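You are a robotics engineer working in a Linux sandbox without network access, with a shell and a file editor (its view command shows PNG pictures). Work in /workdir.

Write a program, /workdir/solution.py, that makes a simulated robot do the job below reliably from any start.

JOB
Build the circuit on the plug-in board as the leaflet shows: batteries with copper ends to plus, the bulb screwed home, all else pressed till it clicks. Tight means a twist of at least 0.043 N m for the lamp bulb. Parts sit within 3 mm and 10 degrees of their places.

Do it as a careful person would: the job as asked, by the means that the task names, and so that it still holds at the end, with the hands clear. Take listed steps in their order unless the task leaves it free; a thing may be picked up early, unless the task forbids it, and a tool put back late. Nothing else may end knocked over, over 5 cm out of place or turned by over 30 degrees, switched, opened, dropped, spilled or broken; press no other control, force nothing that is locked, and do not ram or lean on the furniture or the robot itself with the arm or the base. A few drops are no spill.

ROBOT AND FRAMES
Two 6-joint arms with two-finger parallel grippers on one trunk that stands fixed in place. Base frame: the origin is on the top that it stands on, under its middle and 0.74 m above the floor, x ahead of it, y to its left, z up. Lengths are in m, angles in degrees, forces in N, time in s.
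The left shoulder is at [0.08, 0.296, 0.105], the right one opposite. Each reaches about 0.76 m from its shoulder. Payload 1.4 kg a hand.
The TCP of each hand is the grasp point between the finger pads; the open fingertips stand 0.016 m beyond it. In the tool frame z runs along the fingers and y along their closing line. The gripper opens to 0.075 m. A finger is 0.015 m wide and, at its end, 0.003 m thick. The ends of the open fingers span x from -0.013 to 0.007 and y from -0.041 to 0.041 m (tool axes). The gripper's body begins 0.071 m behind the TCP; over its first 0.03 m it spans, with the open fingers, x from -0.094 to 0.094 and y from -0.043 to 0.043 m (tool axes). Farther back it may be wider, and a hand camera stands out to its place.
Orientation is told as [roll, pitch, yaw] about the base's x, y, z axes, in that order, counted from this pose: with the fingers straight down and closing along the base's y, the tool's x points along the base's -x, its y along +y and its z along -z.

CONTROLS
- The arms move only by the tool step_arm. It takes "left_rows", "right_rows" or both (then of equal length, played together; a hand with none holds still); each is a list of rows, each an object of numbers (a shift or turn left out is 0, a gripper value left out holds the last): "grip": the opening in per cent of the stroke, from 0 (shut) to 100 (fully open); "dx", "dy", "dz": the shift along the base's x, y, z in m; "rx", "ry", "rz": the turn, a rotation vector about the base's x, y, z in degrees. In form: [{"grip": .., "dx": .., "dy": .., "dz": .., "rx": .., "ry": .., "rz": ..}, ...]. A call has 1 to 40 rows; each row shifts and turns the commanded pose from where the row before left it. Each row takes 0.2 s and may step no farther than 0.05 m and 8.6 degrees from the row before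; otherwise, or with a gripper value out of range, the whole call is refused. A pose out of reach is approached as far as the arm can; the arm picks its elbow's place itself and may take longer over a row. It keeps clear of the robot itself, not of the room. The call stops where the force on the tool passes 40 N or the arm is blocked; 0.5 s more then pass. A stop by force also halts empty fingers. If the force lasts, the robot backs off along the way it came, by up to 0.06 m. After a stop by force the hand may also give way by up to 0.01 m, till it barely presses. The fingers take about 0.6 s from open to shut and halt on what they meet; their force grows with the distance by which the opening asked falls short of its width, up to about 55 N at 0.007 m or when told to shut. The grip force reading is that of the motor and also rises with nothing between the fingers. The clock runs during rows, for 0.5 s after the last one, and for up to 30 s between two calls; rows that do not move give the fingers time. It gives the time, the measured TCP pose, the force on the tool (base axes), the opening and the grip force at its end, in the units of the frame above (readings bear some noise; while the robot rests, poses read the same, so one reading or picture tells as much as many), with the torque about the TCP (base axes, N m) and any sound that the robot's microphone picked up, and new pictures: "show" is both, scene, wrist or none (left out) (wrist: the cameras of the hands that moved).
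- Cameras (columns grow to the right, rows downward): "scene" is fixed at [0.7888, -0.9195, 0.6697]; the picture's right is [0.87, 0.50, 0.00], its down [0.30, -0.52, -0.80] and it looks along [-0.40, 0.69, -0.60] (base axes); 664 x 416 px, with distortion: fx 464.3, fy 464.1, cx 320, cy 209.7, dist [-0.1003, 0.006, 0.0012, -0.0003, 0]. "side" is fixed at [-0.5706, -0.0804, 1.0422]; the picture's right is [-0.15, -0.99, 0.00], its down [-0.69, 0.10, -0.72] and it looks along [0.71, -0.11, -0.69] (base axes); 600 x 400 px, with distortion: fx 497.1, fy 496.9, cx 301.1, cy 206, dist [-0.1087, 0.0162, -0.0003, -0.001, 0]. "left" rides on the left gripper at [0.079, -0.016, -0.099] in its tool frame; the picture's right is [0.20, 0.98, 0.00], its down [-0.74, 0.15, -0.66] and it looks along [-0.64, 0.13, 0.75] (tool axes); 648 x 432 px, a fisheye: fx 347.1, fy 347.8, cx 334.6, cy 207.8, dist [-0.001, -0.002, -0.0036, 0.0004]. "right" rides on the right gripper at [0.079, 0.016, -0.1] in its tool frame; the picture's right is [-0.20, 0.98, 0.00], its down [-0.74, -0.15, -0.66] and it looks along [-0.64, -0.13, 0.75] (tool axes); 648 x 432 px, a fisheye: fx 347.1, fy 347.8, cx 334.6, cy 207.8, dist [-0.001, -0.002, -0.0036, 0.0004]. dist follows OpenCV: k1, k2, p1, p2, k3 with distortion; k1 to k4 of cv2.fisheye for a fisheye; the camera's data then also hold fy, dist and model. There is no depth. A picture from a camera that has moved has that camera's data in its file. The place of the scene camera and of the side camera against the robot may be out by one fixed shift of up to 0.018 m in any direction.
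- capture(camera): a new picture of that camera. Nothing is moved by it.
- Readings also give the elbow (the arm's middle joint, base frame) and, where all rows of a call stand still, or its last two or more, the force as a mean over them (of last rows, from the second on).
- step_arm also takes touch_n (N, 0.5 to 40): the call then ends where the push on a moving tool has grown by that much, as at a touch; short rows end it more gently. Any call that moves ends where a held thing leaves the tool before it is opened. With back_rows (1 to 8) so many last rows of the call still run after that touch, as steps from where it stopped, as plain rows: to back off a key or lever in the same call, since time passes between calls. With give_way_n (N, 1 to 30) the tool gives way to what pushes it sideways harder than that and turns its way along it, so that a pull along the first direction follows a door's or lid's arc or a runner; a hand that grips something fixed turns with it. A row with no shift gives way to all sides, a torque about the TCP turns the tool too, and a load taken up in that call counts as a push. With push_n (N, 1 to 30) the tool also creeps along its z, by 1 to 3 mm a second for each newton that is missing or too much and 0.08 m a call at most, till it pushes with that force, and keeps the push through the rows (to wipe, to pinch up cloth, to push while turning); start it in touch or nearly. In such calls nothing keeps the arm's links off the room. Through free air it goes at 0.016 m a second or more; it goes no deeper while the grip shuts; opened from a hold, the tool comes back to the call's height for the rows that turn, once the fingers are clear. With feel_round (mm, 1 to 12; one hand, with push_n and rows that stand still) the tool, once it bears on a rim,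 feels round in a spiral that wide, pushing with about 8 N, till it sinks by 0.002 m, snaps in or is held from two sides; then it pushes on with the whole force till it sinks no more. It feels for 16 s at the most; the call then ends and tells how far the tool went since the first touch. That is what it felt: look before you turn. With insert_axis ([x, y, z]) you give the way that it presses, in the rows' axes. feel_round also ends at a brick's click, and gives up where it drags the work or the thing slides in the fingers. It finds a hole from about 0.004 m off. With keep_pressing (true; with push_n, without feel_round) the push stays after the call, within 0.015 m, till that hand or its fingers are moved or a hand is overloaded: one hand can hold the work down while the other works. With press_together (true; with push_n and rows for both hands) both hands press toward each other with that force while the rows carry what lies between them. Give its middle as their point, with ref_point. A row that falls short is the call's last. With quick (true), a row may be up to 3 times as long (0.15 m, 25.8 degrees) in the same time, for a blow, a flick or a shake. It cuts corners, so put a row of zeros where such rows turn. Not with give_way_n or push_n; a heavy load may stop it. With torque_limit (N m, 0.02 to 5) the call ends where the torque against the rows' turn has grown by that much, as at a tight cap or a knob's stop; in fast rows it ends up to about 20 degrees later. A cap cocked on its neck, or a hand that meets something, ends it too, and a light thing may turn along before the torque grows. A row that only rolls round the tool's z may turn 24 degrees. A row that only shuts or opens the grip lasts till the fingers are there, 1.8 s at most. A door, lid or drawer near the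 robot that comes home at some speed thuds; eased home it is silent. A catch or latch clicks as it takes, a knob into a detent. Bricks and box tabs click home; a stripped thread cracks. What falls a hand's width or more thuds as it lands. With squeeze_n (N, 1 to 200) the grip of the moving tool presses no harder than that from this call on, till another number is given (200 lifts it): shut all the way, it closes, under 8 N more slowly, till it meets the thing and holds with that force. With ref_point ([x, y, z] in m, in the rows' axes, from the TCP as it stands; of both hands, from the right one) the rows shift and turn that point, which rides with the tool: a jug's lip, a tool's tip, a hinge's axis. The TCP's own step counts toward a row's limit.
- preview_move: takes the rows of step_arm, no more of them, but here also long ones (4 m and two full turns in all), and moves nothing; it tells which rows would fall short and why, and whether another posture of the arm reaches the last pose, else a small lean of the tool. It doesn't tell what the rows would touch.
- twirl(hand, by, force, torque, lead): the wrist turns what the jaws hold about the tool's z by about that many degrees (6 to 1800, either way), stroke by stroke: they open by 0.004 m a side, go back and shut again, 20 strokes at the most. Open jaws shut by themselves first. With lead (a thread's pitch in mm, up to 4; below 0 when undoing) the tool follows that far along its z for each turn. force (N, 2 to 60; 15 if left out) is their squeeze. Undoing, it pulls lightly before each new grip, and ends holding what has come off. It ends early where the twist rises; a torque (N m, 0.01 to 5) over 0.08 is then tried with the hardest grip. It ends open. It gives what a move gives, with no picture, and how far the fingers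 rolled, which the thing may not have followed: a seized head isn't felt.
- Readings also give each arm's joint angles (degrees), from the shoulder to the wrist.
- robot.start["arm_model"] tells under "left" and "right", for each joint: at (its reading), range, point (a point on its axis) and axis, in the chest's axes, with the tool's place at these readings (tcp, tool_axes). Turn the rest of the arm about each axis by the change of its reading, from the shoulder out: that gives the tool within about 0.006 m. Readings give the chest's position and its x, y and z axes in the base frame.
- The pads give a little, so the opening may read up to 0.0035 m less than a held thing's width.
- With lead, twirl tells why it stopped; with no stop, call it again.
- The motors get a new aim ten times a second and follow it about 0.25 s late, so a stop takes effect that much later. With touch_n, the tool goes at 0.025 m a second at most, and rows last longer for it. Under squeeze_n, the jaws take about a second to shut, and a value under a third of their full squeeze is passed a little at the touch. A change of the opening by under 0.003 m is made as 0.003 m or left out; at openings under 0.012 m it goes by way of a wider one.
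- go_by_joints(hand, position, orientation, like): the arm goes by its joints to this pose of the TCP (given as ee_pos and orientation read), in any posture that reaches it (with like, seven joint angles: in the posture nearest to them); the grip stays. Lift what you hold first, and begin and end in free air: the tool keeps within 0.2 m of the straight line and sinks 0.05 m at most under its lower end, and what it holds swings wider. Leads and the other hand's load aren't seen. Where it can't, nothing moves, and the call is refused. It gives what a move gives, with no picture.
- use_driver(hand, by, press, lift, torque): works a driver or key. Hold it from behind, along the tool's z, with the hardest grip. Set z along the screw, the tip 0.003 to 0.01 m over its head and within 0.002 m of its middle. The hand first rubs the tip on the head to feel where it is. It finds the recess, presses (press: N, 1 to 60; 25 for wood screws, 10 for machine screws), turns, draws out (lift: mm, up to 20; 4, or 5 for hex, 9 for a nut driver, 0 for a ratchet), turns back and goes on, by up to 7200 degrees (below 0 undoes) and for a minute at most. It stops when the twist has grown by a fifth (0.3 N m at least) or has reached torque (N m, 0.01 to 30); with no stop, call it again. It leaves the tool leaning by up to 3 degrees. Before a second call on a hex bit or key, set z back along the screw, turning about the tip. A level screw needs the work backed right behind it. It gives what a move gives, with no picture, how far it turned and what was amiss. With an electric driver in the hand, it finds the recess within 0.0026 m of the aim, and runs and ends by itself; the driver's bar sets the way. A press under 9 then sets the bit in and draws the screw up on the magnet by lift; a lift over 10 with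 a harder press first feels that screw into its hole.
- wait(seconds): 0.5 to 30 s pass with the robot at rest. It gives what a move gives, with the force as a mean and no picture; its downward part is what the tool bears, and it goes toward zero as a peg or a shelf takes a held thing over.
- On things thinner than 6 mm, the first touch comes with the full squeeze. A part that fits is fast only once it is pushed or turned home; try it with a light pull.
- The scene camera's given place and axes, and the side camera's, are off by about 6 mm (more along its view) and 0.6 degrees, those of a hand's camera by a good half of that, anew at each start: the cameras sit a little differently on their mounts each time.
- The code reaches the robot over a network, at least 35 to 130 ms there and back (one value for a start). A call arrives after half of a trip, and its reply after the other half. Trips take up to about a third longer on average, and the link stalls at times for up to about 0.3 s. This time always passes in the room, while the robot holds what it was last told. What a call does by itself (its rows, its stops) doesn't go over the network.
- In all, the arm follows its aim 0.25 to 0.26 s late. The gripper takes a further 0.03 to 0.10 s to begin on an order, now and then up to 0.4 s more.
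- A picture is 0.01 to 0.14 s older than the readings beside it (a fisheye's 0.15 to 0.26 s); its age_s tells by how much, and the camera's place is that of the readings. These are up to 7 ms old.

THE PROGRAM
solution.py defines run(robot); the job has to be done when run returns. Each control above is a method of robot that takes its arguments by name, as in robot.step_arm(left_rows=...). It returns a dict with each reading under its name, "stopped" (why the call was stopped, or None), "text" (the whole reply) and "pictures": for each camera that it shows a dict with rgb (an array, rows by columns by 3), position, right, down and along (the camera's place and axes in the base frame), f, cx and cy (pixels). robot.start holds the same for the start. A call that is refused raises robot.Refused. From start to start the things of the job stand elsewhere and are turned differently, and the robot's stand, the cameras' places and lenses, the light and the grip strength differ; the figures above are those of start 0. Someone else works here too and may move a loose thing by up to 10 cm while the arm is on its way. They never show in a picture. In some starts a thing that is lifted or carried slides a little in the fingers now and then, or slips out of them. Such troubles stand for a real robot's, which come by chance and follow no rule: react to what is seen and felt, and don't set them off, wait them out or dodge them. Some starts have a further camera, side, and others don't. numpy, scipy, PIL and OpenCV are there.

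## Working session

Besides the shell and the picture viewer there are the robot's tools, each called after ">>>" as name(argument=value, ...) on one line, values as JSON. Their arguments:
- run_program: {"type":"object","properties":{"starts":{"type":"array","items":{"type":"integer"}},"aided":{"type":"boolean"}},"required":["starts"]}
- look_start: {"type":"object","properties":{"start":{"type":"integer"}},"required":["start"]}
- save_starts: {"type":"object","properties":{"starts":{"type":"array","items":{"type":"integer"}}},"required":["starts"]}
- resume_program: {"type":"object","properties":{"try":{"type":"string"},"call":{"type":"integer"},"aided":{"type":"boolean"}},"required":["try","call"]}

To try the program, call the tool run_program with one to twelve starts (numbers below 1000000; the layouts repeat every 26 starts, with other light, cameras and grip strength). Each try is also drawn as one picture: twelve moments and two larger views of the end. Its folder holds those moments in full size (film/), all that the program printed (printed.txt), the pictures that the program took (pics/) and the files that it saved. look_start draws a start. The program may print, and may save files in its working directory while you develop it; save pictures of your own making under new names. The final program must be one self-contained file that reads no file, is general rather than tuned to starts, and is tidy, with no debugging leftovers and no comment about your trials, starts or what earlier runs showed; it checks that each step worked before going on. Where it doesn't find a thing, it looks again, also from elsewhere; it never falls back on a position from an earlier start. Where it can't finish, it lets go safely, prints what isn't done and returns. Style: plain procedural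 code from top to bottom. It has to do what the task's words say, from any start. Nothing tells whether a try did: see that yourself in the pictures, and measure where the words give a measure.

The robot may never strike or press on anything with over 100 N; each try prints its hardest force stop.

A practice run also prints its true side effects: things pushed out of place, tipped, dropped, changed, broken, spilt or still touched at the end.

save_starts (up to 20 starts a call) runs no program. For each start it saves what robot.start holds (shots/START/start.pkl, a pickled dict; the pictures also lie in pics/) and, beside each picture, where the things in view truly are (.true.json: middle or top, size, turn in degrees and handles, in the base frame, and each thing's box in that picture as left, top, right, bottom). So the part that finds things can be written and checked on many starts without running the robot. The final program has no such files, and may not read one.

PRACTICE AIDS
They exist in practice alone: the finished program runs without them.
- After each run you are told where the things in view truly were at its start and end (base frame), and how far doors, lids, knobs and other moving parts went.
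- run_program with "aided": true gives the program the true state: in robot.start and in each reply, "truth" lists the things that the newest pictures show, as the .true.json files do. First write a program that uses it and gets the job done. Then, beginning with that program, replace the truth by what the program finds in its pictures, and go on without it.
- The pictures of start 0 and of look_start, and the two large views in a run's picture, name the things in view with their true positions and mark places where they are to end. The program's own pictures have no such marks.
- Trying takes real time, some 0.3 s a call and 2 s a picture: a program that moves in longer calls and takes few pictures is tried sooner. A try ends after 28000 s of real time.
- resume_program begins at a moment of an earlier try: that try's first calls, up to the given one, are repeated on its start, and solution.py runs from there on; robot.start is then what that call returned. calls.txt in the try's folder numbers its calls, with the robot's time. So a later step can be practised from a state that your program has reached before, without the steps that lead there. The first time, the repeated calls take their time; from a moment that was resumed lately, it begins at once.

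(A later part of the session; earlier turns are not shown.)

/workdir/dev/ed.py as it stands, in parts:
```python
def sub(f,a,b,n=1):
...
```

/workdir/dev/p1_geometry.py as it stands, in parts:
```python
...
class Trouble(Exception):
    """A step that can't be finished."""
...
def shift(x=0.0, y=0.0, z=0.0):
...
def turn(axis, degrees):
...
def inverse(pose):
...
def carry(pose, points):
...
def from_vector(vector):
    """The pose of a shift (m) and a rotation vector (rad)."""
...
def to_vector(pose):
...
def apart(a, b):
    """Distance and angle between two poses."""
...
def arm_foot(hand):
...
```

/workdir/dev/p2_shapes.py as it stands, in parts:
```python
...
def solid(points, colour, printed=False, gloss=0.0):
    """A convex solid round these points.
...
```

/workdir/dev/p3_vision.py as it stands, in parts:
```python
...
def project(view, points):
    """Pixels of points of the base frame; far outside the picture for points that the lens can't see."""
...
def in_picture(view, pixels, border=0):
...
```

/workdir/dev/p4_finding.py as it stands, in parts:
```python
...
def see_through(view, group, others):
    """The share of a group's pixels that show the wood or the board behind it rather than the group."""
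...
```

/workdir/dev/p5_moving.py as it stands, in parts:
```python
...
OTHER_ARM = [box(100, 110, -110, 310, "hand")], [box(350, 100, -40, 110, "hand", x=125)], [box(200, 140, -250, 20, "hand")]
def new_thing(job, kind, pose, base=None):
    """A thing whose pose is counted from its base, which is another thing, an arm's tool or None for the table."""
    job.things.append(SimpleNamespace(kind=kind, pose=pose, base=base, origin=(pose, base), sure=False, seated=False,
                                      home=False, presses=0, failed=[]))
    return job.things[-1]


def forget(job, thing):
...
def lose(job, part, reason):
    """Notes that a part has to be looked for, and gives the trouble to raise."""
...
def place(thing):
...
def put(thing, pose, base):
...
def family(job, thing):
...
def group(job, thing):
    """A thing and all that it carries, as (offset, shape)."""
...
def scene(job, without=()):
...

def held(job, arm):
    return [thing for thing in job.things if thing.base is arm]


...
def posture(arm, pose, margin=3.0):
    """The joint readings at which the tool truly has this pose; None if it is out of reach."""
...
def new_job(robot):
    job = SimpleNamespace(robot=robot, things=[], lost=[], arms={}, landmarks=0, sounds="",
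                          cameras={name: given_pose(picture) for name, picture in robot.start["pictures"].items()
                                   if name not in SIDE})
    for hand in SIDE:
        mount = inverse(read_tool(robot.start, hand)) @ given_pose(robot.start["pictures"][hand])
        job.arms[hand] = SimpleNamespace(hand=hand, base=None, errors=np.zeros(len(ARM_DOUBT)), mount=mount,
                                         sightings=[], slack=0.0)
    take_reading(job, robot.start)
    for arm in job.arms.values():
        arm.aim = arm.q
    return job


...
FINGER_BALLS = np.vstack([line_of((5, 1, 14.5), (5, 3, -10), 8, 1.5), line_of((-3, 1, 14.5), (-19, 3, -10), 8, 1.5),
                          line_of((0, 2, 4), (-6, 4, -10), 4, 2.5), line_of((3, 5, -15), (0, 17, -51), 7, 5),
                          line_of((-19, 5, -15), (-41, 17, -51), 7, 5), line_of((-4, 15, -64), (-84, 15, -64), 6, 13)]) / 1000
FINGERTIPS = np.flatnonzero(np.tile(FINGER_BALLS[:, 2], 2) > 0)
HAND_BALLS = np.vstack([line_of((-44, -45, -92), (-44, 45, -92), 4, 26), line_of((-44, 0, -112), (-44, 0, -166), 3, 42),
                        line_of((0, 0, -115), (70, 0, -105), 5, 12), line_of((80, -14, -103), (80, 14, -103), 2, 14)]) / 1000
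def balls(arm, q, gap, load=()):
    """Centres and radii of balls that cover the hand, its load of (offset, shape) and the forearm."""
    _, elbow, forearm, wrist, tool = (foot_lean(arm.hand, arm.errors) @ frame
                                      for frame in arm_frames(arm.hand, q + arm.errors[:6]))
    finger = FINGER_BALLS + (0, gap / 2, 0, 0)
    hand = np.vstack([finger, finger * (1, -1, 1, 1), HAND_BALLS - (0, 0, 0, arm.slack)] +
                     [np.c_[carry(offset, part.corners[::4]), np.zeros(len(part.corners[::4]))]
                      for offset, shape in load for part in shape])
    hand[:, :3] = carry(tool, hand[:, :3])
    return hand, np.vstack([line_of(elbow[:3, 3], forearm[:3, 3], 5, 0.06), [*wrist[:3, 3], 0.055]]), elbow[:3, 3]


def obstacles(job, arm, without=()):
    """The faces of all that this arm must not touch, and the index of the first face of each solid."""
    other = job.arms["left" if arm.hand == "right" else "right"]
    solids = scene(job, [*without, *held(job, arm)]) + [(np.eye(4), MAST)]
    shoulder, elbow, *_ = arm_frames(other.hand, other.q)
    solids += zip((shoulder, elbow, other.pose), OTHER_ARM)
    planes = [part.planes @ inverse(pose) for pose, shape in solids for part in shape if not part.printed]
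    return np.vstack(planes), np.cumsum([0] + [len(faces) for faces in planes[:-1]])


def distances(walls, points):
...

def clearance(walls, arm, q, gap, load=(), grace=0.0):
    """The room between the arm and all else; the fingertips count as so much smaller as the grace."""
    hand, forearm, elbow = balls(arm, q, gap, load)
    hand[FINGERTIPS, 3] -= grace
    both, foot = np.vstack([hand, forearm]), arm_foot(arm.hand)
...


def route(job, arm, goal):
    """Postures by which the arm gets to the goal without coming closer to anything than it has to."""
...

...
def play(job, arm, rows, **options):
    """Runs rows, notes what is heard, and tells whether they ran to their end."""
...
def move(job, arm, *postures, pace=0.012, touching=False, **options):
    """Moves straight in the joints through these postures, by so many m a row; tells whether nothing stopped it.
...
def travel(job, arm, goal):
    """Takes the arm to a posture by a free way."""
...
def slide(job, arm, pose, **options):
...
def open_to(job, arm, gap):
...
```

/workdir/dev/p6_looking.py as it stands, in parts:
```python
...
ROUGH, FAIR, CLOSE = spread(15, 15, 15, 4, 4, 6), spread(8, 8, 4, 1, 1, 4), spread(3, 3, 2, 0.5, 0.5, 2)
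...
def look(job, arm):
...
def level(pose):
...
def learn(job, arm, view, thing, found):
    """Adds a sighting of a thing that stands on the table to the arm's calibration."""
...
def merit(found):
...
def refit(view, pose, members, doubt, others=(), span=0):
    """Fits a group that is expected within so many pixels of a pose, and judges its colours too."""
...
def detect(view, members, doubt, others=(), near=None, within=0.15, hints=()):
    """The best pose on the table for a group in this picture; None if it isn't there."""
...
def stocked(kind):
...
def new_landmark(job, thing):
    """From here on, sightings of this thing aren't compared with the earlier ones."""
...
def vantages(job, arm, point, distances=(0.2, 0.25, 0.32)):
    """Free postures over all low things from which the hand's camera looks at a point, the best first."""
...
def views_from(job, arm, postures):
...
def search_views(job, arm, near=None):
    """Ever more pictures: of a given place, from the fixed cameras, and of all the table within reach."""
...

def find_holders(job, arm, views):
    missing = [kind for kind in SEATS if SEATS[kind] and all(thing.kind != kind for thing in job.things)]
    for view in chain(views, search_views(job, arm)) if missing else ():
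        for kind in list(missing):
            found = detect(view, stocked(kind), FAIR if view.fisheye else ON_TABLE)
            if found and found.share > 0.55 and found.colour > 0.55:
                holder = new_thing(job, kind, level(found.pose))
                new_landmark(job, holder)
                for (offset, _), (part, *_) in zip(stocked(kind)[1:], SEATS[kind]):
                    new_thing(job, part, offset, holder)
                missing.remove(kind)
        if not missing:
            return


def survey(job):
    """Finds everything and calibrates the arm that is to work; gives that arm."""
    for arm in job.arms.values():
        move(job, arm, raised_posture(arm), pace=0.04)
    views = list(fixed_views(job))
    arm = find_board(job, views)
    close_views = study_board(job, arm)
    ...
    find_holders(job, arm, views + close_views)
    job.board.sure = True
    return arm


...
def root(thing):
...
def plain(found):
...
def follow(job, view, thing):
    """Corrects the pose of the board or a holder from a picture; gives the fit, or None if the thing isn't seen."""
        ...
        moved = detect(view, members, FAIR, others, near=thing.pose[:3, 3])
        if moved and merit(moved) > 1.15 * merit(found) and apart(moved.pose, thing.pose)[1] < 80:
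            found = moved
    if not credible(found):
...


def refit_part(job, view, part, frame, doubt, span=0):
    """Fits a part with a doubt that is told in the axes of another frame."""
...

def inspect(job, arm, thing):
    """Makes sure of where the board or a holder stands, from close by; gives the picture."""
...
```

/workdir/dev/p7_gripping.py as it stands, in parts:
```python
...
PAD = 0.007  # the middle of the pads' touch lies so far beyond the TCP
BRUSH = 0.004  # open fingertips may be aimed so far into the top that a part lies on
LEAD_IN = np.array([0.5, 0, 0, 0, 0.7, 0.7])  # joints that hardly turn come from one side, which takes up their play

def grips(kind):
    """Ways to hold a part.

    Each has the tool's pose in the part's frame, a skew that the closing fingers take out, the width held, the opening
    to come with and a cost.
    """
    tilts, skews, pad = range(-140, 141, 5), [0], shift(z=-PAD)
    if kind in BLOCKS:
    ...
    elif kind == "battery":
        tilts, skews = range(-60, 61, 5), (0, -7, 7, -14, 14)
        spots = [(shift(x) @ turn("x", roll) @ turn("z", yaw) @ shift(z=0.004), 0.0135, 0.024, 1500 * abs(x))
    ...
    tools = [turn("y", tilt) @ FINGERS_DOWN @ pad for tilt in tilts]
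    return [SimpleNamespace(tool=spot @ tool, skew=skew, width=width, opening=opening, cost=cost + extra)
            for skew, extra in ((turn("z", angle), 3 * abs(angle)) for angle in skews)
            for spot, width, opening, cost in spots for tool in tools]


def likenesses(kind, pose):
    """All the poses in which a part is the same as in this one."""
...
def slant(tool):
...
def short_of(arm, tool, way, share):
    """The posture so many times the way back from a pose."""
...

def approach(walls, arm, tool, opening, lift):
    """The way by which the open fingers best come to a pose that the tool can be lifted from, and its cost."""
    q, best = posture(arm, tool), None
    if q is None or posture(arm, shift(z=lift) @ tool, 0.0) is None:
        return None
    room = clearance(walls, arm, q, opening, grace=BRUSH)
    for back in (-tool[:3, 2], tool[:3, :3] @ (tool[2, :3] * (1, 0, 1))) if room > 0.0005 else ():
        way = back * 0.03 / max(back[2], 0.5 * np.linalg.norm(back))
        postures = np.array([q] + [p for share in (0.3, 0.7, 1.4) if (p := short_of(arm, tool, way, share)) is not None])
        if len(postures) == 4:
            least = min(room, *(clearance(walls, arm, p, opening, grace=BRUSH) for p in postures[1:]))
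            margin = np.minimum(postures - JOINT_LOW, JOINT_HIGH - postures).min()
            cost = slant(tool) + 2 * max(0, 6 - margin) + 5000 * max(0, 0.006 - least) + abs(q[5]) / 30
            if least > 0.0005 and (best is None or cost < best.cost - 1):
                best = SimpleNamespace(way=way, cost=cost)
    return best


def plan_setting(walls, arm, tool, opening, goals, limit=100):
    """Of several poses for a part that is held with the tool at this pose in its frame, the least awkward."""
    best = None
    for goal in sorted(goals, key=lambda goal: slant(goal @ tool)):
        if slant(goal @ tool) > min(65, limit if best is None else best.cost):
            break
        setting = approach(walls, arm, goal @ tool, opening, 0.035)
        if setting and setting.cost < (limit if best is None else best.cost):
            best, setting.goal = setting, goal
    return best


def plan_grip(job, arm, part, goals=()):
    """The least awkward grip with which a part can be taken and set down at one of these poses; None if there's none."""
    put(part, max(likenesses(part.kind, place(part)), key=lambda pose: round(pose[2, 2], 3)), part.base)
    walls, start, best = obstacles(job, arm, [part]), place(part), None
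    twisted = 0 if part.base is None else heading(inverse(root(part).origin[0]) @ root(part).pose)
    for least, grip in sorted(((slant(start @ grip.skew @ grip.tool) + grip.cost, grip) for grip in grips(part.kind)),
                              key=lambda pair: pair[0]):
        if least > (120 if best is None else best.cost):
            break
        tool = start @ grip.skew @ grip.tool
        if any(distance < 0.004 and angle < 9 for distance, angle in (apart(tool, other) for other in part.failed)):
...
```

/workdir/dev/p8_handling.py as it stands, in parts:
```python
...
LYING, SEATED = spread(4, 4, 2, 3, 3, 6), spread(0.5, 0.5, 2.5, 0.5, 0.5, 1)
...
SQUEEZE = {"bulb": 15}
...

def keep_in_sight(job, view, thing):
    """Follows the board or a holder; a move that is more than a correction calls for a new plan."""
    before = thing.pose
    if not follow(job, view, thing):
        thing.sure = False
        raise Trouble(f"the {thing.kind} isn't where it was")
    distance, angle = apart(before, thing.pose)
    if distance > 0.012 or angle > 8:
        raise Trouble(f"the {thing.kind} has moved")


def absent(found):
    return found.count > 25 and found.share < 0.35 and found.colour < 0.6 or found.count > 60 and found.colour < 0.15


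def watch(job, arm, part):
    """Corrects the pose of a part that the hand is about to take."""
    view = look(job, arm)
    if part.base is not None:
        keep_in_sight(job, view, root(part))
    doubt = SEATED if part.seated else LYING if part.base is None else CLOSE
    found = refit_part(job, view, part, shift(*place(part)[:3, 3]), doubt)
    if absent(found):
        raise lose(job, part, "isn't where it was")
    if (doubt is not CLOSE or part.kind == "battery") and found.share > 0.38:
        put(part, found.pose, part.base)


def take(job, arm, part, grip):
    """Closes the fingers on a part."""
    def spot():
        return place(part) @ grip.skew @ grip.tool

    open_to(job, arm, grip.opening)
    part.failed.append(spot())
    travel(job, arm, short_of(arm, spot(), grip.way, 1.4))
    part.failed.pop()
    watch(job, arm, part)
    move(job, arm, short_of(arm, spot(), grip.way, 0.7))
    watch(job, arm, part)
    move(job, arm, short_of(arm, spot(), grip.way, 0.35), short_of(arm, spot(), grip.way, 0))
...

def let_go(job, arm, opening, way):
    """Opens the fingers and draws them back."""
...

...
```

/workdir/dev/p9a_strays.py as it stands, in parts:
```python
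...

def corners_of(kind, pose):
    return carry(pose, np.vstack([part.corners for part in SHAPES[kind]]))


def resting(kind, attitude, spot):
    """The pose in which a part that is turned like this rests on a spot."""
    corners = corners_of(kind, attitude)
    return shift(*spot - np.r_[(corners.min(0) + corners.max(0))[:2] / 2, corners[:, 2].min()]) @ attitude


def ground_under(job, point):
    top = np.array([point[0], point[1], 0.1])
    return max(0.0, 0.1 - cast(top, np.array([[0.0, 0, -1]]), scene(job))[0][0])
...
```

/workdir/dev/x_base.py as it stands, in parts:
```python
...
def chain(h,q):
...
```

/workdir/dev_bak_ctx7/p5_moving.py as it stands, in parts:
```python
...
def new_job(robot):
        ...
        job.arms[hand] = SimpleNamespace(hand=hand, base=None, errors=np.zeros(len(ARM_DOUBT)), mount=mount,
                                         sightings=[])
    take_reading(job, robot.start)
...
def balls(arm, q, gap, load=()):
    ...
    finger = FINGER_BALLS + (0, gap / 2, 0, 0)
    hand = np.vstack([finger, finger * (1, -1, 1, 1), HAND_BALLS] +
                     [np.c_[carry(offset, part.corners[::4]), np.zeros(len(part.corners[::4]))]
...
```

```bash
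cd /workdir/dev; python - <<'E'
from ed import sub
import re
# ---- p5
sub('p5_moving.py',"sightings=[], slack=0.0)","sightings=[])")
sub('p5_moving.py',"HAND_BALLS - (0, 0, 0, arm.slack)]","HAND_BALLS]")
sub('p5_moving.py',"home=False, presses=0, failed=[]))","home=False, presses=0, failed=[], due=None))")
s=open('p5_moving.py').read()
a=s.index('def clearance'); b=s.index('def route')
s=s[:a]+'''def rooms(walls, arm, q, gap, load=(), grace=0.0):
    """The room round the whole arm, and round the hand's body alone; the fingertips are given some grace."""
    hand, forearm, elbow = balls(arm, q, gap, load)
    hand[FINGERTIPS, 3] -= grace
    both, foot = np.vstack([hand, forearm]), arm_foot(arm.hand)
    room = np.minimum(distances(walls, both[:, :3]), both[:, 2]) - both[:, 3]
    own = np.vstack([np.linspace(foot * (1, 1, 0), foot, 4), np.linspace(foot, elbow, 8)])
    to_itself = min((np.linalg.norm(hand[:, None, :3] - own, axis=2).min(1) - hand[:, 3]).min() - 0.035,
                    np.linalg.norm(forearm[-1, :3] - foot) - 0.162)
    return min(room.min(), to_itself), room[2 * len(FINGER_BALLS):][:len(HAND_BALLS)].min()


def clearance(walls, arm, q, gap, load=()):
    return rooms(walls, arm, q, gap, load)[0]


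'''+s[b:]
s=s.replace('''def held(job, arm):''','''def corners_of(kind, pose):
    return carry(pose, np.vstack([part.corners for part in SHAPES[kind]]))


def overlaps(job, kind, pose, without=()):
    """Tells whether a thing at this pose would have its middle in a known thing."""
    middle = np.array([carry(pose, SHAPES[kind][0].middle)])
    solids = [(at, shape) for at, shape in scene(job, without) if shape is not SHAPES["leaflet"]]
    return bool(solids) and distances(faces_of(solids), middle)[0] < (0.025 if kind in SEATS else 0.002)


def held(job, arm):''')
s=s.replace('''def obstacles(job, arm, without=()):
    """The faces of all that this arm must not touch, and the index of the first face of each solid."""''','''def faces_of(solids):
    """The faces of a list of (pose, shape), and the index of the first face of each solid."""
    planes = [part.planes @ inverse(pose) for pose, shape in solids for part in shape if not part.printed]
    return np.vstack(planes), np.cumsum([0] + [len(faces) for faces in planes[:-1]])


def obstacles(job, arm, without=()):
    """The faces of all that this arm must not touch."""''')
s=s.replace('''    solids += zip((shoulder, elbow, other.pose), OTHER_ARM)
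    planes = [part.planes @ inverse(pose) for pose, shape in solids for part in shape if not part.printed]
    return np.vstack(planes), np.cumsum([0] + [len(faces) for faces in planes[:-1]])
''','''    return faces_of([*solids, *zip((shoulder, elbow, other.pose), OTHER_ARM)])
''')
open('p5_moving.py','w').write(s)
# ---- p7
s=open('p7_gripping.py').read()
s=s.replace('''    """Ways to hold a part.

    Each has the tool's pose in the part's frame, a skew that the closing fingers take out, the width held, the opening
    to come with and a cost.
    """
    tilts, skews, pad = range(-140, 141, 5), [0], shift(z=-PAD)''','''    """Ways to hold a part: the tool's pose in the part's frame, the width held, the opening to come with, a cost."""
    tilts, pad = range(-140, 141, 5), shift(z=-PAD)''')
s=s.replace("tilts, skews = range(-60, 61, 5), (0, -7, 7, -14, 14)","tilts = range(-60, 61, 5)")
s=s.replace('''    return [SimpleNamespace(tool=spot @ tool, skew=skew, width=width, opening=opening, cost=cost + extra)
            for skew, extra in ((turn("z", angle), 3 * abs(angle)) for angle in skews)
''','''    return [SimpleNamespace(tool=spot @ tool, width=width, opening=opening, cost=cost)
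''')
s=s.replace("LEAD_IN =","BERTH = 0.015  # the room that the hand's body and its camera should have\nHOPELESS = 260  # the cost from which a plan is given up\nLEAD_IN =",1)
a=s.index('def approach')
s=s[:a]+'''def approach(walls, arm, tool, opening, lift):
    """The way by which the open fingers best come to a pose that the tool can be lifted from, and its cost."""
    q, best = posture(arm, tool), None
    if q is None or posture(arm, shift(z=lift) @ tool, 0.0) is None:
        return None
    there = rooms(walls, arm, q, opening, grace=BRUSH)
    for back in (-tool[:3, 2], tool[:3, :3] @ (tool[2, :3] * (1, 0, 1))) if there[0] > 0.0005 else ():
        way = back * 0.03 / max(back[2], 0.5 * np.linalg.norm(back))
        postures = [short_of(arm, tool, way, share) for share in (0.3, 0.7, 1.4)]
        if any(other is None for other in postures):
            continue
        least, berth = np.min([there] + [rooms(walls, arm, other, opening, grace=BRUSH) for other in postures], axis=0)
        margin = np.minimum(np.array([q, *postures]) - JOINT_LOW, JOINT_HIGH - np.array([q, *postures])).min()
        cost = (slant(tool) + 2 * max(0, 6 - margin) + max(0, 42 - q[2]) + abs(q[5]) / 30
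                + 5000 * max(0, 0.006 - least) + 4000 * max(0, BERTH - berth))
        if least > 0.0005 and (best is None or cost < best.cost - 1):
            best = SimpleNamespace(way=way, cost=cost, berth=berth)
    return best


def plan_setting(walls, arm, tool, opening, goals, limit=HOPELESS):
    """Of several poses for a part that is held with the tool at this pose in its frame, the least awkward."""
    best = None
    for goal in sorted(goals, key=lambda goal: slant(goal @ tool)):
        if slant(goal @ tool) > min(65, limit):
            break
        setting = approach(walls, arm, goal @ tool, opening, 0.035)
        if setting and setting.cost < limit:
            best, setting.goal, limit = setting, goal, setting.cost
    return best


def plan_grip(job, arm, part, goals=()):
    """The least awkward grip with which a part can be taken and set down at one of these poses; None if there's none."""
    put(part, max(likenesses(part.kind, place(part)), key=lambda pose: round(pose[2, 2], 3)), part.base)
    walls, start, best, limit = obstacles(job, arm, [part]), place(part), None, HOPELESS
    for grip in sorted(grips(part.kind), key=lambda grip: slant(start @ grip.tool) + grip.cost):
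        tool = start @ grip.tool
        if slant(tool) + grip.cost > min(100, limit):
            break
        if any(distance < 0.004 and angle < 9 for distance, angle in (apart(tool, other) for other in part.failed)):
            continue
        taking = approach(walls, arm, tool, grip.opening, 0.012)
        cost = limit if taking is None else grip.cost + taking.cost
        if cost < limit and goals:
            setting = plan_setting(walls, arm, grip.tool, grip.opening, goals, 2 * (limit - cost))
            cost = limit if setting is None else cost + setting.cost / 2
        if cost < limit:
            grip.way, grip.berth, grip.cost = taking.way, taking.berth, cost
            best, limit = grip, cost
    return best
'''
open('p7_gripping.py','w').write(s)
# ---- p8
s=open('p8_handling.py').read()
a=s.index('def keep_in_sight'); b=s.index('def let_go')
s=s[:a]+'''def keep_in_sight(job, view, thing):
    """Follows the board or a holder; a move that is more than a correction calls for a new plan."""
    before = thing.pose
    if not follow(job, view, thing):
        thing.sure = False
        raise Trouble(f"the {thing.kind} isn't where it was")
    distance, angle = apart(before, thing.pose)
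    if distance > 0.02 or angle > 8:
        thing.sure = False
        raise Trouble(f"the {thing.kind} has moved")


def absent(job, view, part, found):
    """Tells whether a picture leaves no doubt that a part isn't where it is thought to be."""
    bare = see_through(view, [(place(part), SHAPES[part.kind])], scene(job, [part]))
    return bare > 0.6 and found.colour < 0.55 or found.count > 40 and found.share < 0.2 and found.colour < 0.12


def watch(job, arm, part):
    """Corrects the pose of a part that the hand is about to take, or has just let go of."""
    view = look(job, arm)
    if part.base is not None:
        keep_in_sight(job, view, root(part))
    doubt = SEATED if part.seated else LYING if part.base is None else CLOSE
    found = refit_part(job, view, part, shift(*place(part)[:3, 3]), doubt)
    if absent(job, view, part, found):
        raise lose(job, part, "isn't where it was")
    if (doubt is not CLOSE or part.kind == "battery") and found.share > 0.38:
        put(part, found.pose, part.base)


def take(job, arm, part, grip):
    """Closes the fingers on a part."""
    def spot():
        return place(part) @ grip.tool

    open_to(job, arm, grip.opening)
    part.failed.append(spot())
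    travel(job, arm, short_of(arm, spot(), grip.way, 1.4))
    part.failed.pop()
    watch(job, arm, part)
    move(job, arm, short_of(arm, spot(), grip.way, 0.7))
    watch(job, arm, part)
    q = posture(arm, spot(), -2.0)
    if q is None or rooms(obstacles(job, arm, [part]), arm, q, grip.opening)[1] < min(grip.berth, BERTH) - 0.008:
        raise Trouble(f"the {part.kind} needs another grip")
    move(job, arm, short_of(arm, spot(), grip.way, 0.35), q)
    if apart(spot(), arm.pose)[0] > 0.0025:
        slide(job, arm, spot())
    if apart(spot(), arm.pose)[0] < 0.01:
        play(job, arm, [{"grip": 0}, {}], squeeze_n=SQUEEZE.get(part.kind, 200))
    if abs(arm.gap - grip.width + 0.001) > 0.003:
        part.failed.append(spot())
        empty, root(part).sure = arm.gap < 0.006, False
        let_go(job, arm, grip.opening, grip.way)
        if empty or part.base is None:
            raise lose(job, part, "has been missed")
        raise Trouble(f"the {part.kind} couldn't be gripped")
    miss = to_vector(inverse(spot()) @ arm.pose) * (1, 0, 1, 0, 1, 0)
    part.pose, part.base, part.grip, part.askew = inverse(grip.tool @ from_vector(miss)), arm, grip, False
    arm.aim = arm.q


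'''+s[b:]
open('p8_handling.py','w').write(s)
# ---- p6
s=open('p6_looking.py').read()
a=s.index('def find_holders'); b=s.index('def survey')
s=s[:a]+'''def find_holders(job, arm, views):
    """Finds the holders, each with its parts in their seats, and makes sure of each from close by."""
    missing = [kind for kind in SEATS if SEATS[kind]]
    for view in chain(views, search_views(job, arm)):
        for kind in list(missing):
            found = detect(view, stocked(kind), FAIR if view.fisheye else ON_TABLE)
            if found and found.share > 0.55 and found.colour > 0.55 and not overlaps(job, kind, found.pose):
                holder = new_thing(job, kind, level(found.pose))
                for (offset, _), (part, *_) in zip(stocked(kind)[1:], SEATS[kind]):
                    new_thing(job, part, offset, holder)
                if confirm(job, arm, holder):
                    missing.remove(kind)
                    continue
                for thing in family(job, holder):
                    forget(job, thing)
        if not missing:
            return
    raise Trouble(f"the {missing[0]} can't be found")


'''+s[b:]
a=s.index('def inspect')
s=s[:a]+'''def confirm(job, arm, thing):
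    """Looks at the board or a holder from close by, where it is thought to be; gives the picture if it is there."""
    postures = vantages(job, arm, thing.pose[:3, 3])
    for view in views_from(job, arm, postures[:1] + postures[3:4]):
        found = follow(job, view, thing)
        if found and not overlaps(job, thing.kind, found.pose, family(job, thing)):
            new_landmark(job, thing)
            learn(job, arm, view, thing, found)
            for other in job.things:
                if other.kind in SEATS and other is not thing and in_picture(view, project(view, other.pose[:3, 3]), 40):
                    found = refit(view, other.pose, group(job, other), FAIR, scene(job, family(job, other)), span=20)
                    other.pose = found.pose if plain(found) else other.pose
            return view
    return None


def inspect(job, arm, thing):
    """Makes sure of where the board or a holder stands, and searches for it if need be; gives a close picture."""
    pose, close = thing.pose, confirm(job, arm, thing)
    for view in () if close else search_views(job, arm, pose[:3, 3]):
        found = detect(view, group(job, thing), FAIR if view.fisheye else ON_TABLE)
        if found and not overlaps(job, thing.kind, found.pose, family(job, thing)):
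            thing.pose = level(found.pose)
            if close := confirm(job, arm, thing):
                break
            thing.pose = pose
    if not close:
        raise Trouble(f"the {thing.kind} can't be found")
    thing.sure = True
    return close
'''
s=s.replace("    job.board.sure = True\n","")
s=s.replace("        if moved and merit(moved) > 1.15 * merit(found) and apart(moved.pose, thing.pose)[1] < 80:\n            found = moved",
"        if moved and merit(moved) > 1.15 * merit(found) and apart(moved.pose, thing.pose)[1] < 80:\n            found = found if overlaps(job, thing.kind, moved.pose, family(job, thing)) else moved")
open('p6_looking.py','w').write(s)
E
grep -n "clearance(" p*.py | grep grace; grep -n "skew\|slack" p*.py wraps.py resume.py
```

```text
p8_handling.py:72:    part.pose, part.base, part.grip, part.askew = inverse(grip.tool @ from_vector(miss)), arm, grip, False
p8_handling.py:114:        part.askew = True
p8_handling.py:156:    part.askew = True
p9b_job.py:22:    for arm.slack in (0.0, 0.004, 0.009) if parts[0].base else (0.0,):
p9b_job.py:38:    regripped, arm.slack = part.seated, 0.0
p9b_job.py:44:        if setting is None or part.askew:
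wraps.py:19:_wrap('plan_grip', lambda r, job, arm, part, *a: None if r is None else (part.kind, 'slant', slant(place(part) @ r.skew @ r.tool), 'skew', heading(r.skew), 'cost', r.cost, 'w', r.width * 1e3, 'way', r.way * 1e3))
resume.py:11:        for a in job.arms.values(): a.slack = 0.
```

```bash
cd /workdir && ls dev && wc -l dev/p[0-9]*_*.py
```

```text
__pycache__
ba.py
build.sh
build2.sh
cal6.py
cam.py
drop.py
drop.txt
dv.py
e1.py
e10.py
e11.py
e12.py
e2.py
e3.py
e4.py
e5.py
e6.py
e7.py
e8.py
e9.py
ebase.py
ed.py
em.py
kin.py
nn.sh
p1_geometry.py
p2_shapes.py
p3_vision.py
p4_finding.py
p5_moving.py
p6_looking.py
p7_gripping.py
p8_handling.py
p9a_strays.py
p9b_job.py
resume.py
resume.txt
t1.py
t10.py
t11.py
t12.py
t13.py
t14.py
t15.py
t16.py
t17.py
t18.py
t19.py
t2.py
t20.py
t21.py
t22.py
t23.py
t24.py
t25.py
t26.py
t27.py
t28.py
t29.py
t3.py
t30.py
t31.py
t32.py
t33.py
t34.py
t35.py
t36.py
t37.py
t38.py
t39.py
t4.py
t40.py
t41.py
t42.py
t43.py
t44.py
t45.py
t46.py
t47.py
t48.py
t5.py
t6.py
t7.py
t8.py
t9.py
tail.py
v.py
wraps.py
x_base.py
x_two.py
  136 dev/p1_geometry.py
  121 dev/p2_shapes.py
  197 dev/p3_vision.py
  120 dev/p4_finding.py
  292 dev/p5_moving.py
  304 dev/p6_looking.py
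  102 dev/p7_gripping.py
  234 dev/p8_handling.py
  138 dev/p9a_strays.py
  119 dev/p9b_job.py
 1763 total
```

```bash
cd /workdir/dev && cat p1_*.py p2_*.py
```

```text
"""Builds the plug-in circuit of the leaflet.

Every thing is modelled by convex solids.  Its pose is found by fitting the outlines of these solids to the
pictures.  The arm is calibrated on the board, and each grip and each insertion is aimed with the hand's camera.
Poses are 4 x 4 matrices in the base frame; lengths are in m and angles in degrees unless a comment says otherwise.
"""
from contextlib import suppress
from itertools import chain, product
from types import SimpleNamespace

import cv2
import numpy as np
from scipy.ndimage import distance_transform_edt
from scipy.optimize import least_squares
from scipy.spatial import ConvexHull
from scipy.spatial.transform import Rotation


class Trouble(Exception):
    """A step that can't be finished."""


# ---------------------------------------------------------------- poses

def shift(x=0.0, y=0.0, z=0.0):
    pose = np.eye(4)
    pose[:3, 3] = x, y, z
    return pose


def turn(axis, degrees):
    c, s = np.cos(np.radians(degrees)), np.sin(np.radians(degrees))
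    i, j = {"x": (1, 2), "y": (2, 0), "z": (0, 1)}[axis]
    pose = np.eye(4)
    pose[i, i], pose[i, j], pose[j, i], pose[j, j] = c, -s, s, c
    return pose


def inverse(pose):
    out = np.eye(4)
    out[:3, :3] = pose[:3, :3].T
    out[:3, 3] = -pose[:3, :3].T @ pose[:3, 3]
    return out


def carry(pose, points):
    return np.asarray(points, float) @ pose[:3, :3].T + pose[:3, 3]


def from_vector(vector):
    """The pose of a shift (m) and a rotation vector (rad)."""
    pose = shift(*vector[:3])
    pose[:3, :3] = cv2.Rodrigues(np.array(vector[3:6], float))[0]
    return pose


def to_vector(pose):
    return np.r_[pose[:3, 3], Rotation.from_matrix(pose[:3, :3]).as_rotvec()]


def difference(start, end):
    """Shift and rotation vector from one pose to another, in the base's axes."""
    return np.r_[end[:3, 3] - start[:3, 3], Rotation.from_matrix(end[:3, :3] @ start[:3, :3].T).as_rotvec()]


def nudged(pose, step):
    """The pose after a step as given by difference()."""
    out = from_vector(np.r_[0, 0, 0, step[3:]]) @ pose
    out[:3, 3] = pose[:3, 3] + step[:3]
    return out


def apart(a, b):
    """Distance and angle between two poses."""
    step = difference(a, b)
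    return np.linalg.norm(step[:3]), np.degrees(np.linalg.norm(step[3:]))


def heading(pose):
    return np.degrees(np.arctan2(pose[1, 0], pose[0, 0]))


def spread(x, y, z, about_x, about_y, about_z):
    """Standard deviations of a pose, from mm and degrees."""
    return np.r_[np.array([x, y, z]) / 1000, np.radians([about_x, about_y, about_z])]


# ---------------------------------------------------------------- the arm

SIDE = {"left": 1.0, "right": -1.0}
JOINT_LOW = np.array([-148.0, -88, 2, -88, 2, -118])
JOINT_HIGH = np.array([173.0, 118, 175, 88, 178, 118])
UPPER_ARM, FOREARM, WRIST, WRIST_TO_TCP = 0.264, (0.245, 0.06), 0.074, (0.044, 0.0, 0.1663)
FINGERS_DOWN = turn("y", 180)
STROKE = 0.075


def arm_foot(hand):
    return np.array([0.06, 0.3 * SIDE[hand], 0.105])


def arm_frames(hand, q):
    """Frames of the shoulder, the elbow, the forearm's end, the wrist and the TCP."""
    s = -SIDE[hand]
    shoulder = shift(*arm_foot(hand)) @ turn("z", s * q[0]) @ shift(0.02) @ turn("y", q[1])
    elbow = shoulder @ shift(z=UPPER_ARM) @ turn("y", q[2] - 90)
    forearm = elbow @ shift(FOREARM[0], 0, FOREARM[1]) @ turn("y", q[3])
    wrist = forearm @ shift(WRIST) @ turn("z", s * (90 - q[4]))
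    return shoulder, elbow, forearm, wrist, wrist @ turn("x", s * q[5]) @ turn("y", 90) @ shift(*WRIST_TO_TCP)


def tool_pose(hand, q):
    return arm_frames(hand, q)[-1]


def joint_angles(hand, pose):
    """The joint angles that give this pose with the elbow up; None if it lies too far."""
    s = -SIDE[hand]
    wrist = carry(pose, -np.array(WRIST_TO_TCP)) - arm_foot(hand)
    bearing = np.degrees(np.arctan2(wrist[1], wrist[0]))
    local = turn("z", -bearing) @ pose
    pitch = np.degrees(np.arctan2(-local[2, 2], local[0, 2]))
    swing = np.degrees(np.arcsin(np.clip(local[1, 2], -1, 1)))
    rest = turn("z", -swing) @ turn("y", -pitch) @ local
    roll = np.degrees(np.arctan2(rest[2, 1], rest[1, 1]))
    out = np.hypot(wrist[0], wrist[1]) - 0.02 - WRIST * np.cos(np.radians(pitch))
    up = wrist[2] + WRIST * np.sin(np.radians(pitch))
    forearm = np.hypot(*FOREARM)
    cosine = (out * out + up * up - UPPER_ARM ** 2 - forearm ** 2) / (2 * UPPER_ARM * forearm)
    if abs(cosine) > 1:
        return None
    bend = np.arccos(cosine)
    lift = np.degrees(np.arctan2(out, up) - np.arctan2(forearm * np.sin(bend), UPPER_ARM + forearm * cosine))
    elbow = np.degrees(bend + np.arctan2(FOREARM[1], FOREARM[0]))
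    return np.array([s * bearing, lift, elbow, pitch - lift - elbow + 90, 90 - s * swing, s * roll])


# ---------------------------------------------------------------- the shapes of things (sizes in mm)

COLOURS = {"table": (130, 104, 86), "wood": (158, 126, 86), "white": (236, 237, 240), "black": (48, 48, 48),
           "brass": (195, 165, 105), "gold": (150, 115, 25), "steel": (145, 145, 148), "glass": (205, 200, 190),
           "red": (150, 46, 44), "yellow": (172, 146, 29), "green": (45, 95, 38), "blue": (35, 63, 122),
           "teal": (46, 124, 130), "copper": (197, 122, 55), "orange": (208, 114, 42), "hand": (52, 50, 50),
           "paper": (205, 205, 203)}


def solid(points, colour, printed=False, gloss=0.0):
    """A convex solid round these points.

    A printed one is seen but is in nobody's way.  Faces seen at a cosine under gloss mirror what lies behind them.
    """
    points = np.array(points, float) / 1000
    hull = ConvexHull(points)
    ends, sides = [], []
    for face, neighbours in enumerate(hull.neighbors):
        for corner, other in enumerate(neighbours):
            if other > face and hull.equations[face, :3] @ hull.equations[other, :3] < 0.9999:
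                ends.append(points[np.delete(hull.simplices[face], corner)])
                sides.append(hull.equations[[face, other], :3])
    middle = (points.min(0) + points.max(0)) / 2
    planes = hull.equations[np.unique(hull.equations.round(6) + 0.0, axis=0, return_index=True)[1]]
    return SimpleNamespace(planes=planes, ends=np.array(ends), sides=np.array(sides), colour=colour, printed=printed,
                           gloss=gloss, corners=points[hull.vertices], middle=middle, width=np.median(np.ptp(points, axis=0)),
                           radius=np.linalg.norm(points - middle, axis=1).max())


def box(length, width, low, high, colour, x=0, y=0, printed=False):
    return solid([(x + a * length / 2, y + b * width / 2, z) for a in (-1, 1) for b in (-1, 1) for z in (low, high)],
                 colour, printed)


def lathe(profile, colour, x=0, y=0, lying=False, printed=False):
    """A round solid from (diameter, height) pairs, about z or, lying, about x."""
    angles = np.radians(np.arange(0, 360, 18))
    points = np.array([(x + d / 2 * np.cos(a), y + d / 2 * np.sin(a), z) for d, z in profile for a in angles])
    return solid(points[:, [2, 0, 1]] if lying else points, colour, printed)


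def rod(diameter, low, high, colour, **where):
    return lathe([(diameter, low), (diameter, high)], colour, **where)


BOARD_TOP, HOLDER_TOP, TRAY_TOP, BODY = 22, 26, 12, 19.5
SOCKETS = [(68, 69), (48, 23), (-48, 23), (48, -23), (-48, -23), (48, -69), (-48, -69)]
CLIPS = [(-74, 69), (-12, 69)]


def board_shape():
    top = BOARD_TOP
    shape = [box(240, 190, top - 15, top, "white"), box(236, 186, 0, top - 15, "black")]
    wires = [(2, 140, x, 0) for x in (-108, 108)] + [(30, 2, 35, 69), (22, 2, 97, 69)]
    wires += [(length, 2, x, y) for y in (23, -23, -69) for length, x in ((42, -87), (60, 0), (42, 87))]
    shape += [box(length, width, top, top + 0.02, "black", x, y, True) for length, width, x, y in wires]
    for x, y in SOCKETS:
        for end in (-15, 15):
            shape.append(rod(9.6, top, top + 0.04, "brass", x=x + end, y=y, printed=True))
            shape.append(rod(3.4, top, top + 0.06, "black", x=x + end, y=y, printed=True))
    for x, y in CLIPS:
        shape += [box(a, b, top, top + 0.02, "red", x + 20, y - 18, True) for a, b in ((10, 1.6), (1.6, 10))]
        shape.append(box(10, 1.6, top, top + 0.02, "black", x - 20, y - 18, True))
        for end in (-1, 1):
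            shape.append(box(5, 21, top, top + 4.4, "black", x + 18 * end, y))
            shape += [box(5, 3, top, top + 11, "black", x + 18 * end, y + side) for side in (-9, 9)]
            shape.append(box(2, 10, top, top + 17.5, "steel", x + 26.5 * end, y))
    return shape


def block_shape(colour, *on_top):
    corners = np.array([(a, b, c) for a in (-1, 1) for b in (-1, 1) for c in (-1, 1)])
    bevelled = [corners * ((25, 11, BODY / 2) - 1.8 * (1 - face)) + (0, 0, BODY / 2) for face in np.eye(3)]
    return [solid(np.vstack(bevelled), colour, gloss=0.2), *on_top, *(rod(4, -12, 0, "brass", x=x) for x in (-15, 15))]


def propeller_shape():
    rim = [(4, 2.2), (14.3, 6.2), (20.8, 8.6), (26.4, 6.5), (28.2, 3.2)]
    blade = [(x, side * y, z + 0.3 * side * y) for x, y in rim for side in (-1, 1) for z in (4.5, 5.5)]
    return [rod(14.6, 0, 21.8, "orange")] + [solid(carry(turn("z", a), blade), "orange") for a in (0, 120, 240)]


def bulb_shape():
    glass = [(9.3, 12), (18, 20), (20.4, 25.3), (19.8, 29), (17.2, 32), (12.4, 34.6), (4, 36)]
    return [lathe(glass, "glass"), lathe([(4, 0.5), (9.7, 3), (9.7, 12)], "steel")]


SHAPES = {
    "board": board_shape(),
    "leaflet": [solid([(x, y, z) for x in (-210, 210) for y, z in ((-96, 0), (90, 265), (-92, 0), (94, 263))], "paper")],
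    "large holder": [box(144, 144, 0, HOLDER_TOP, "wood")],
    "small holder": [box(144, 144, 0, HOLDER_TOP, "wood")],
    "battery holder": [box(70, 90, 0, TRAY_TOP, "wood")] + [box(5, 22, TRAY_TOP, 21, "wood", x, y)
                                                            for x in (-16, 16) for y in (-22, 22)],
    "bulb holder": [box(70, 110, 0, TRAY_TOP, "wood"), rod(22, TRAY_TOP, 21, "wood", y=-36)],
    "switch": block_shape("red", rod(16.4, BODY, 22.5, "steel"), rod(11.2, BODY, 28.4, "black")),
    "lamp": block_shape("yellow", rod(16.6, BODY, 30.5, "gold")),
    "motor": block_shape("blue", rod(19.6, BODY, 43, "steel"), rod(3.2, 43, 56, "steel")),
    "buzzer": block_shape("green", rod(19.6, BODY, 28.2, "black"), rod(3.8, 28.2, 28.5, "steel", printed=True)),
    "link": block_shape("black", box(35.6, 4.2, BODY, BODY + 0.4, "gold", printed=True)),
    "battery": [rod(13.8, -24.3, 11, "teal", lying=True), rod(13.8, 11, 24.3, "copper", lying=True)],
    "bulb": bulb_shape(),
    "propeller": propeller_shape(),
}

SEATS = {"large holder": [("lamp", -40, -40, 26), ("switch", 40, -40, 26), ("link", -40, 40, 26), ("link", 40, 40, 26)],
         "small holder": [("motor", -35, 0, 26), ("link", 35, -45, 26), ("buzzer", 35, 45, 26)],
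         "battery holder": [("battery", 0, -21, 23), ("battery", 0, 23, 23)],
         "bulb holder": [("bulb", 0, -36, 12), ("propeller", 0, 18, 12)], "board": [], "leaflet": []}

FINGER = [[(x, y, z) for z, near, far, thick in levels for x in (near, far) for y in (0, thick)]
          for levels in ([(15.5, 6, -4, 2), (-10, 7, -21, 7)], [(-10, 7, -21, 7), (-51, 7, -47, 25), (-68, 7, -47, 25)])]
FINGERS = {side: [solid(np.array(part) * (1, side, 1), "hand") for part in FINGER] for side in (-1, 1)}
PALM = [box(66, 130, -110, -62, "hand", x=-25)]


def hand_shapes(tool, gap):
    """The gripper as a list of (pose, shape)."""
    return [(tool @ shift(y=side * gap / 2), FINGERS[side]) for side in (-1, 1)] + [(tool, PALM)]
```

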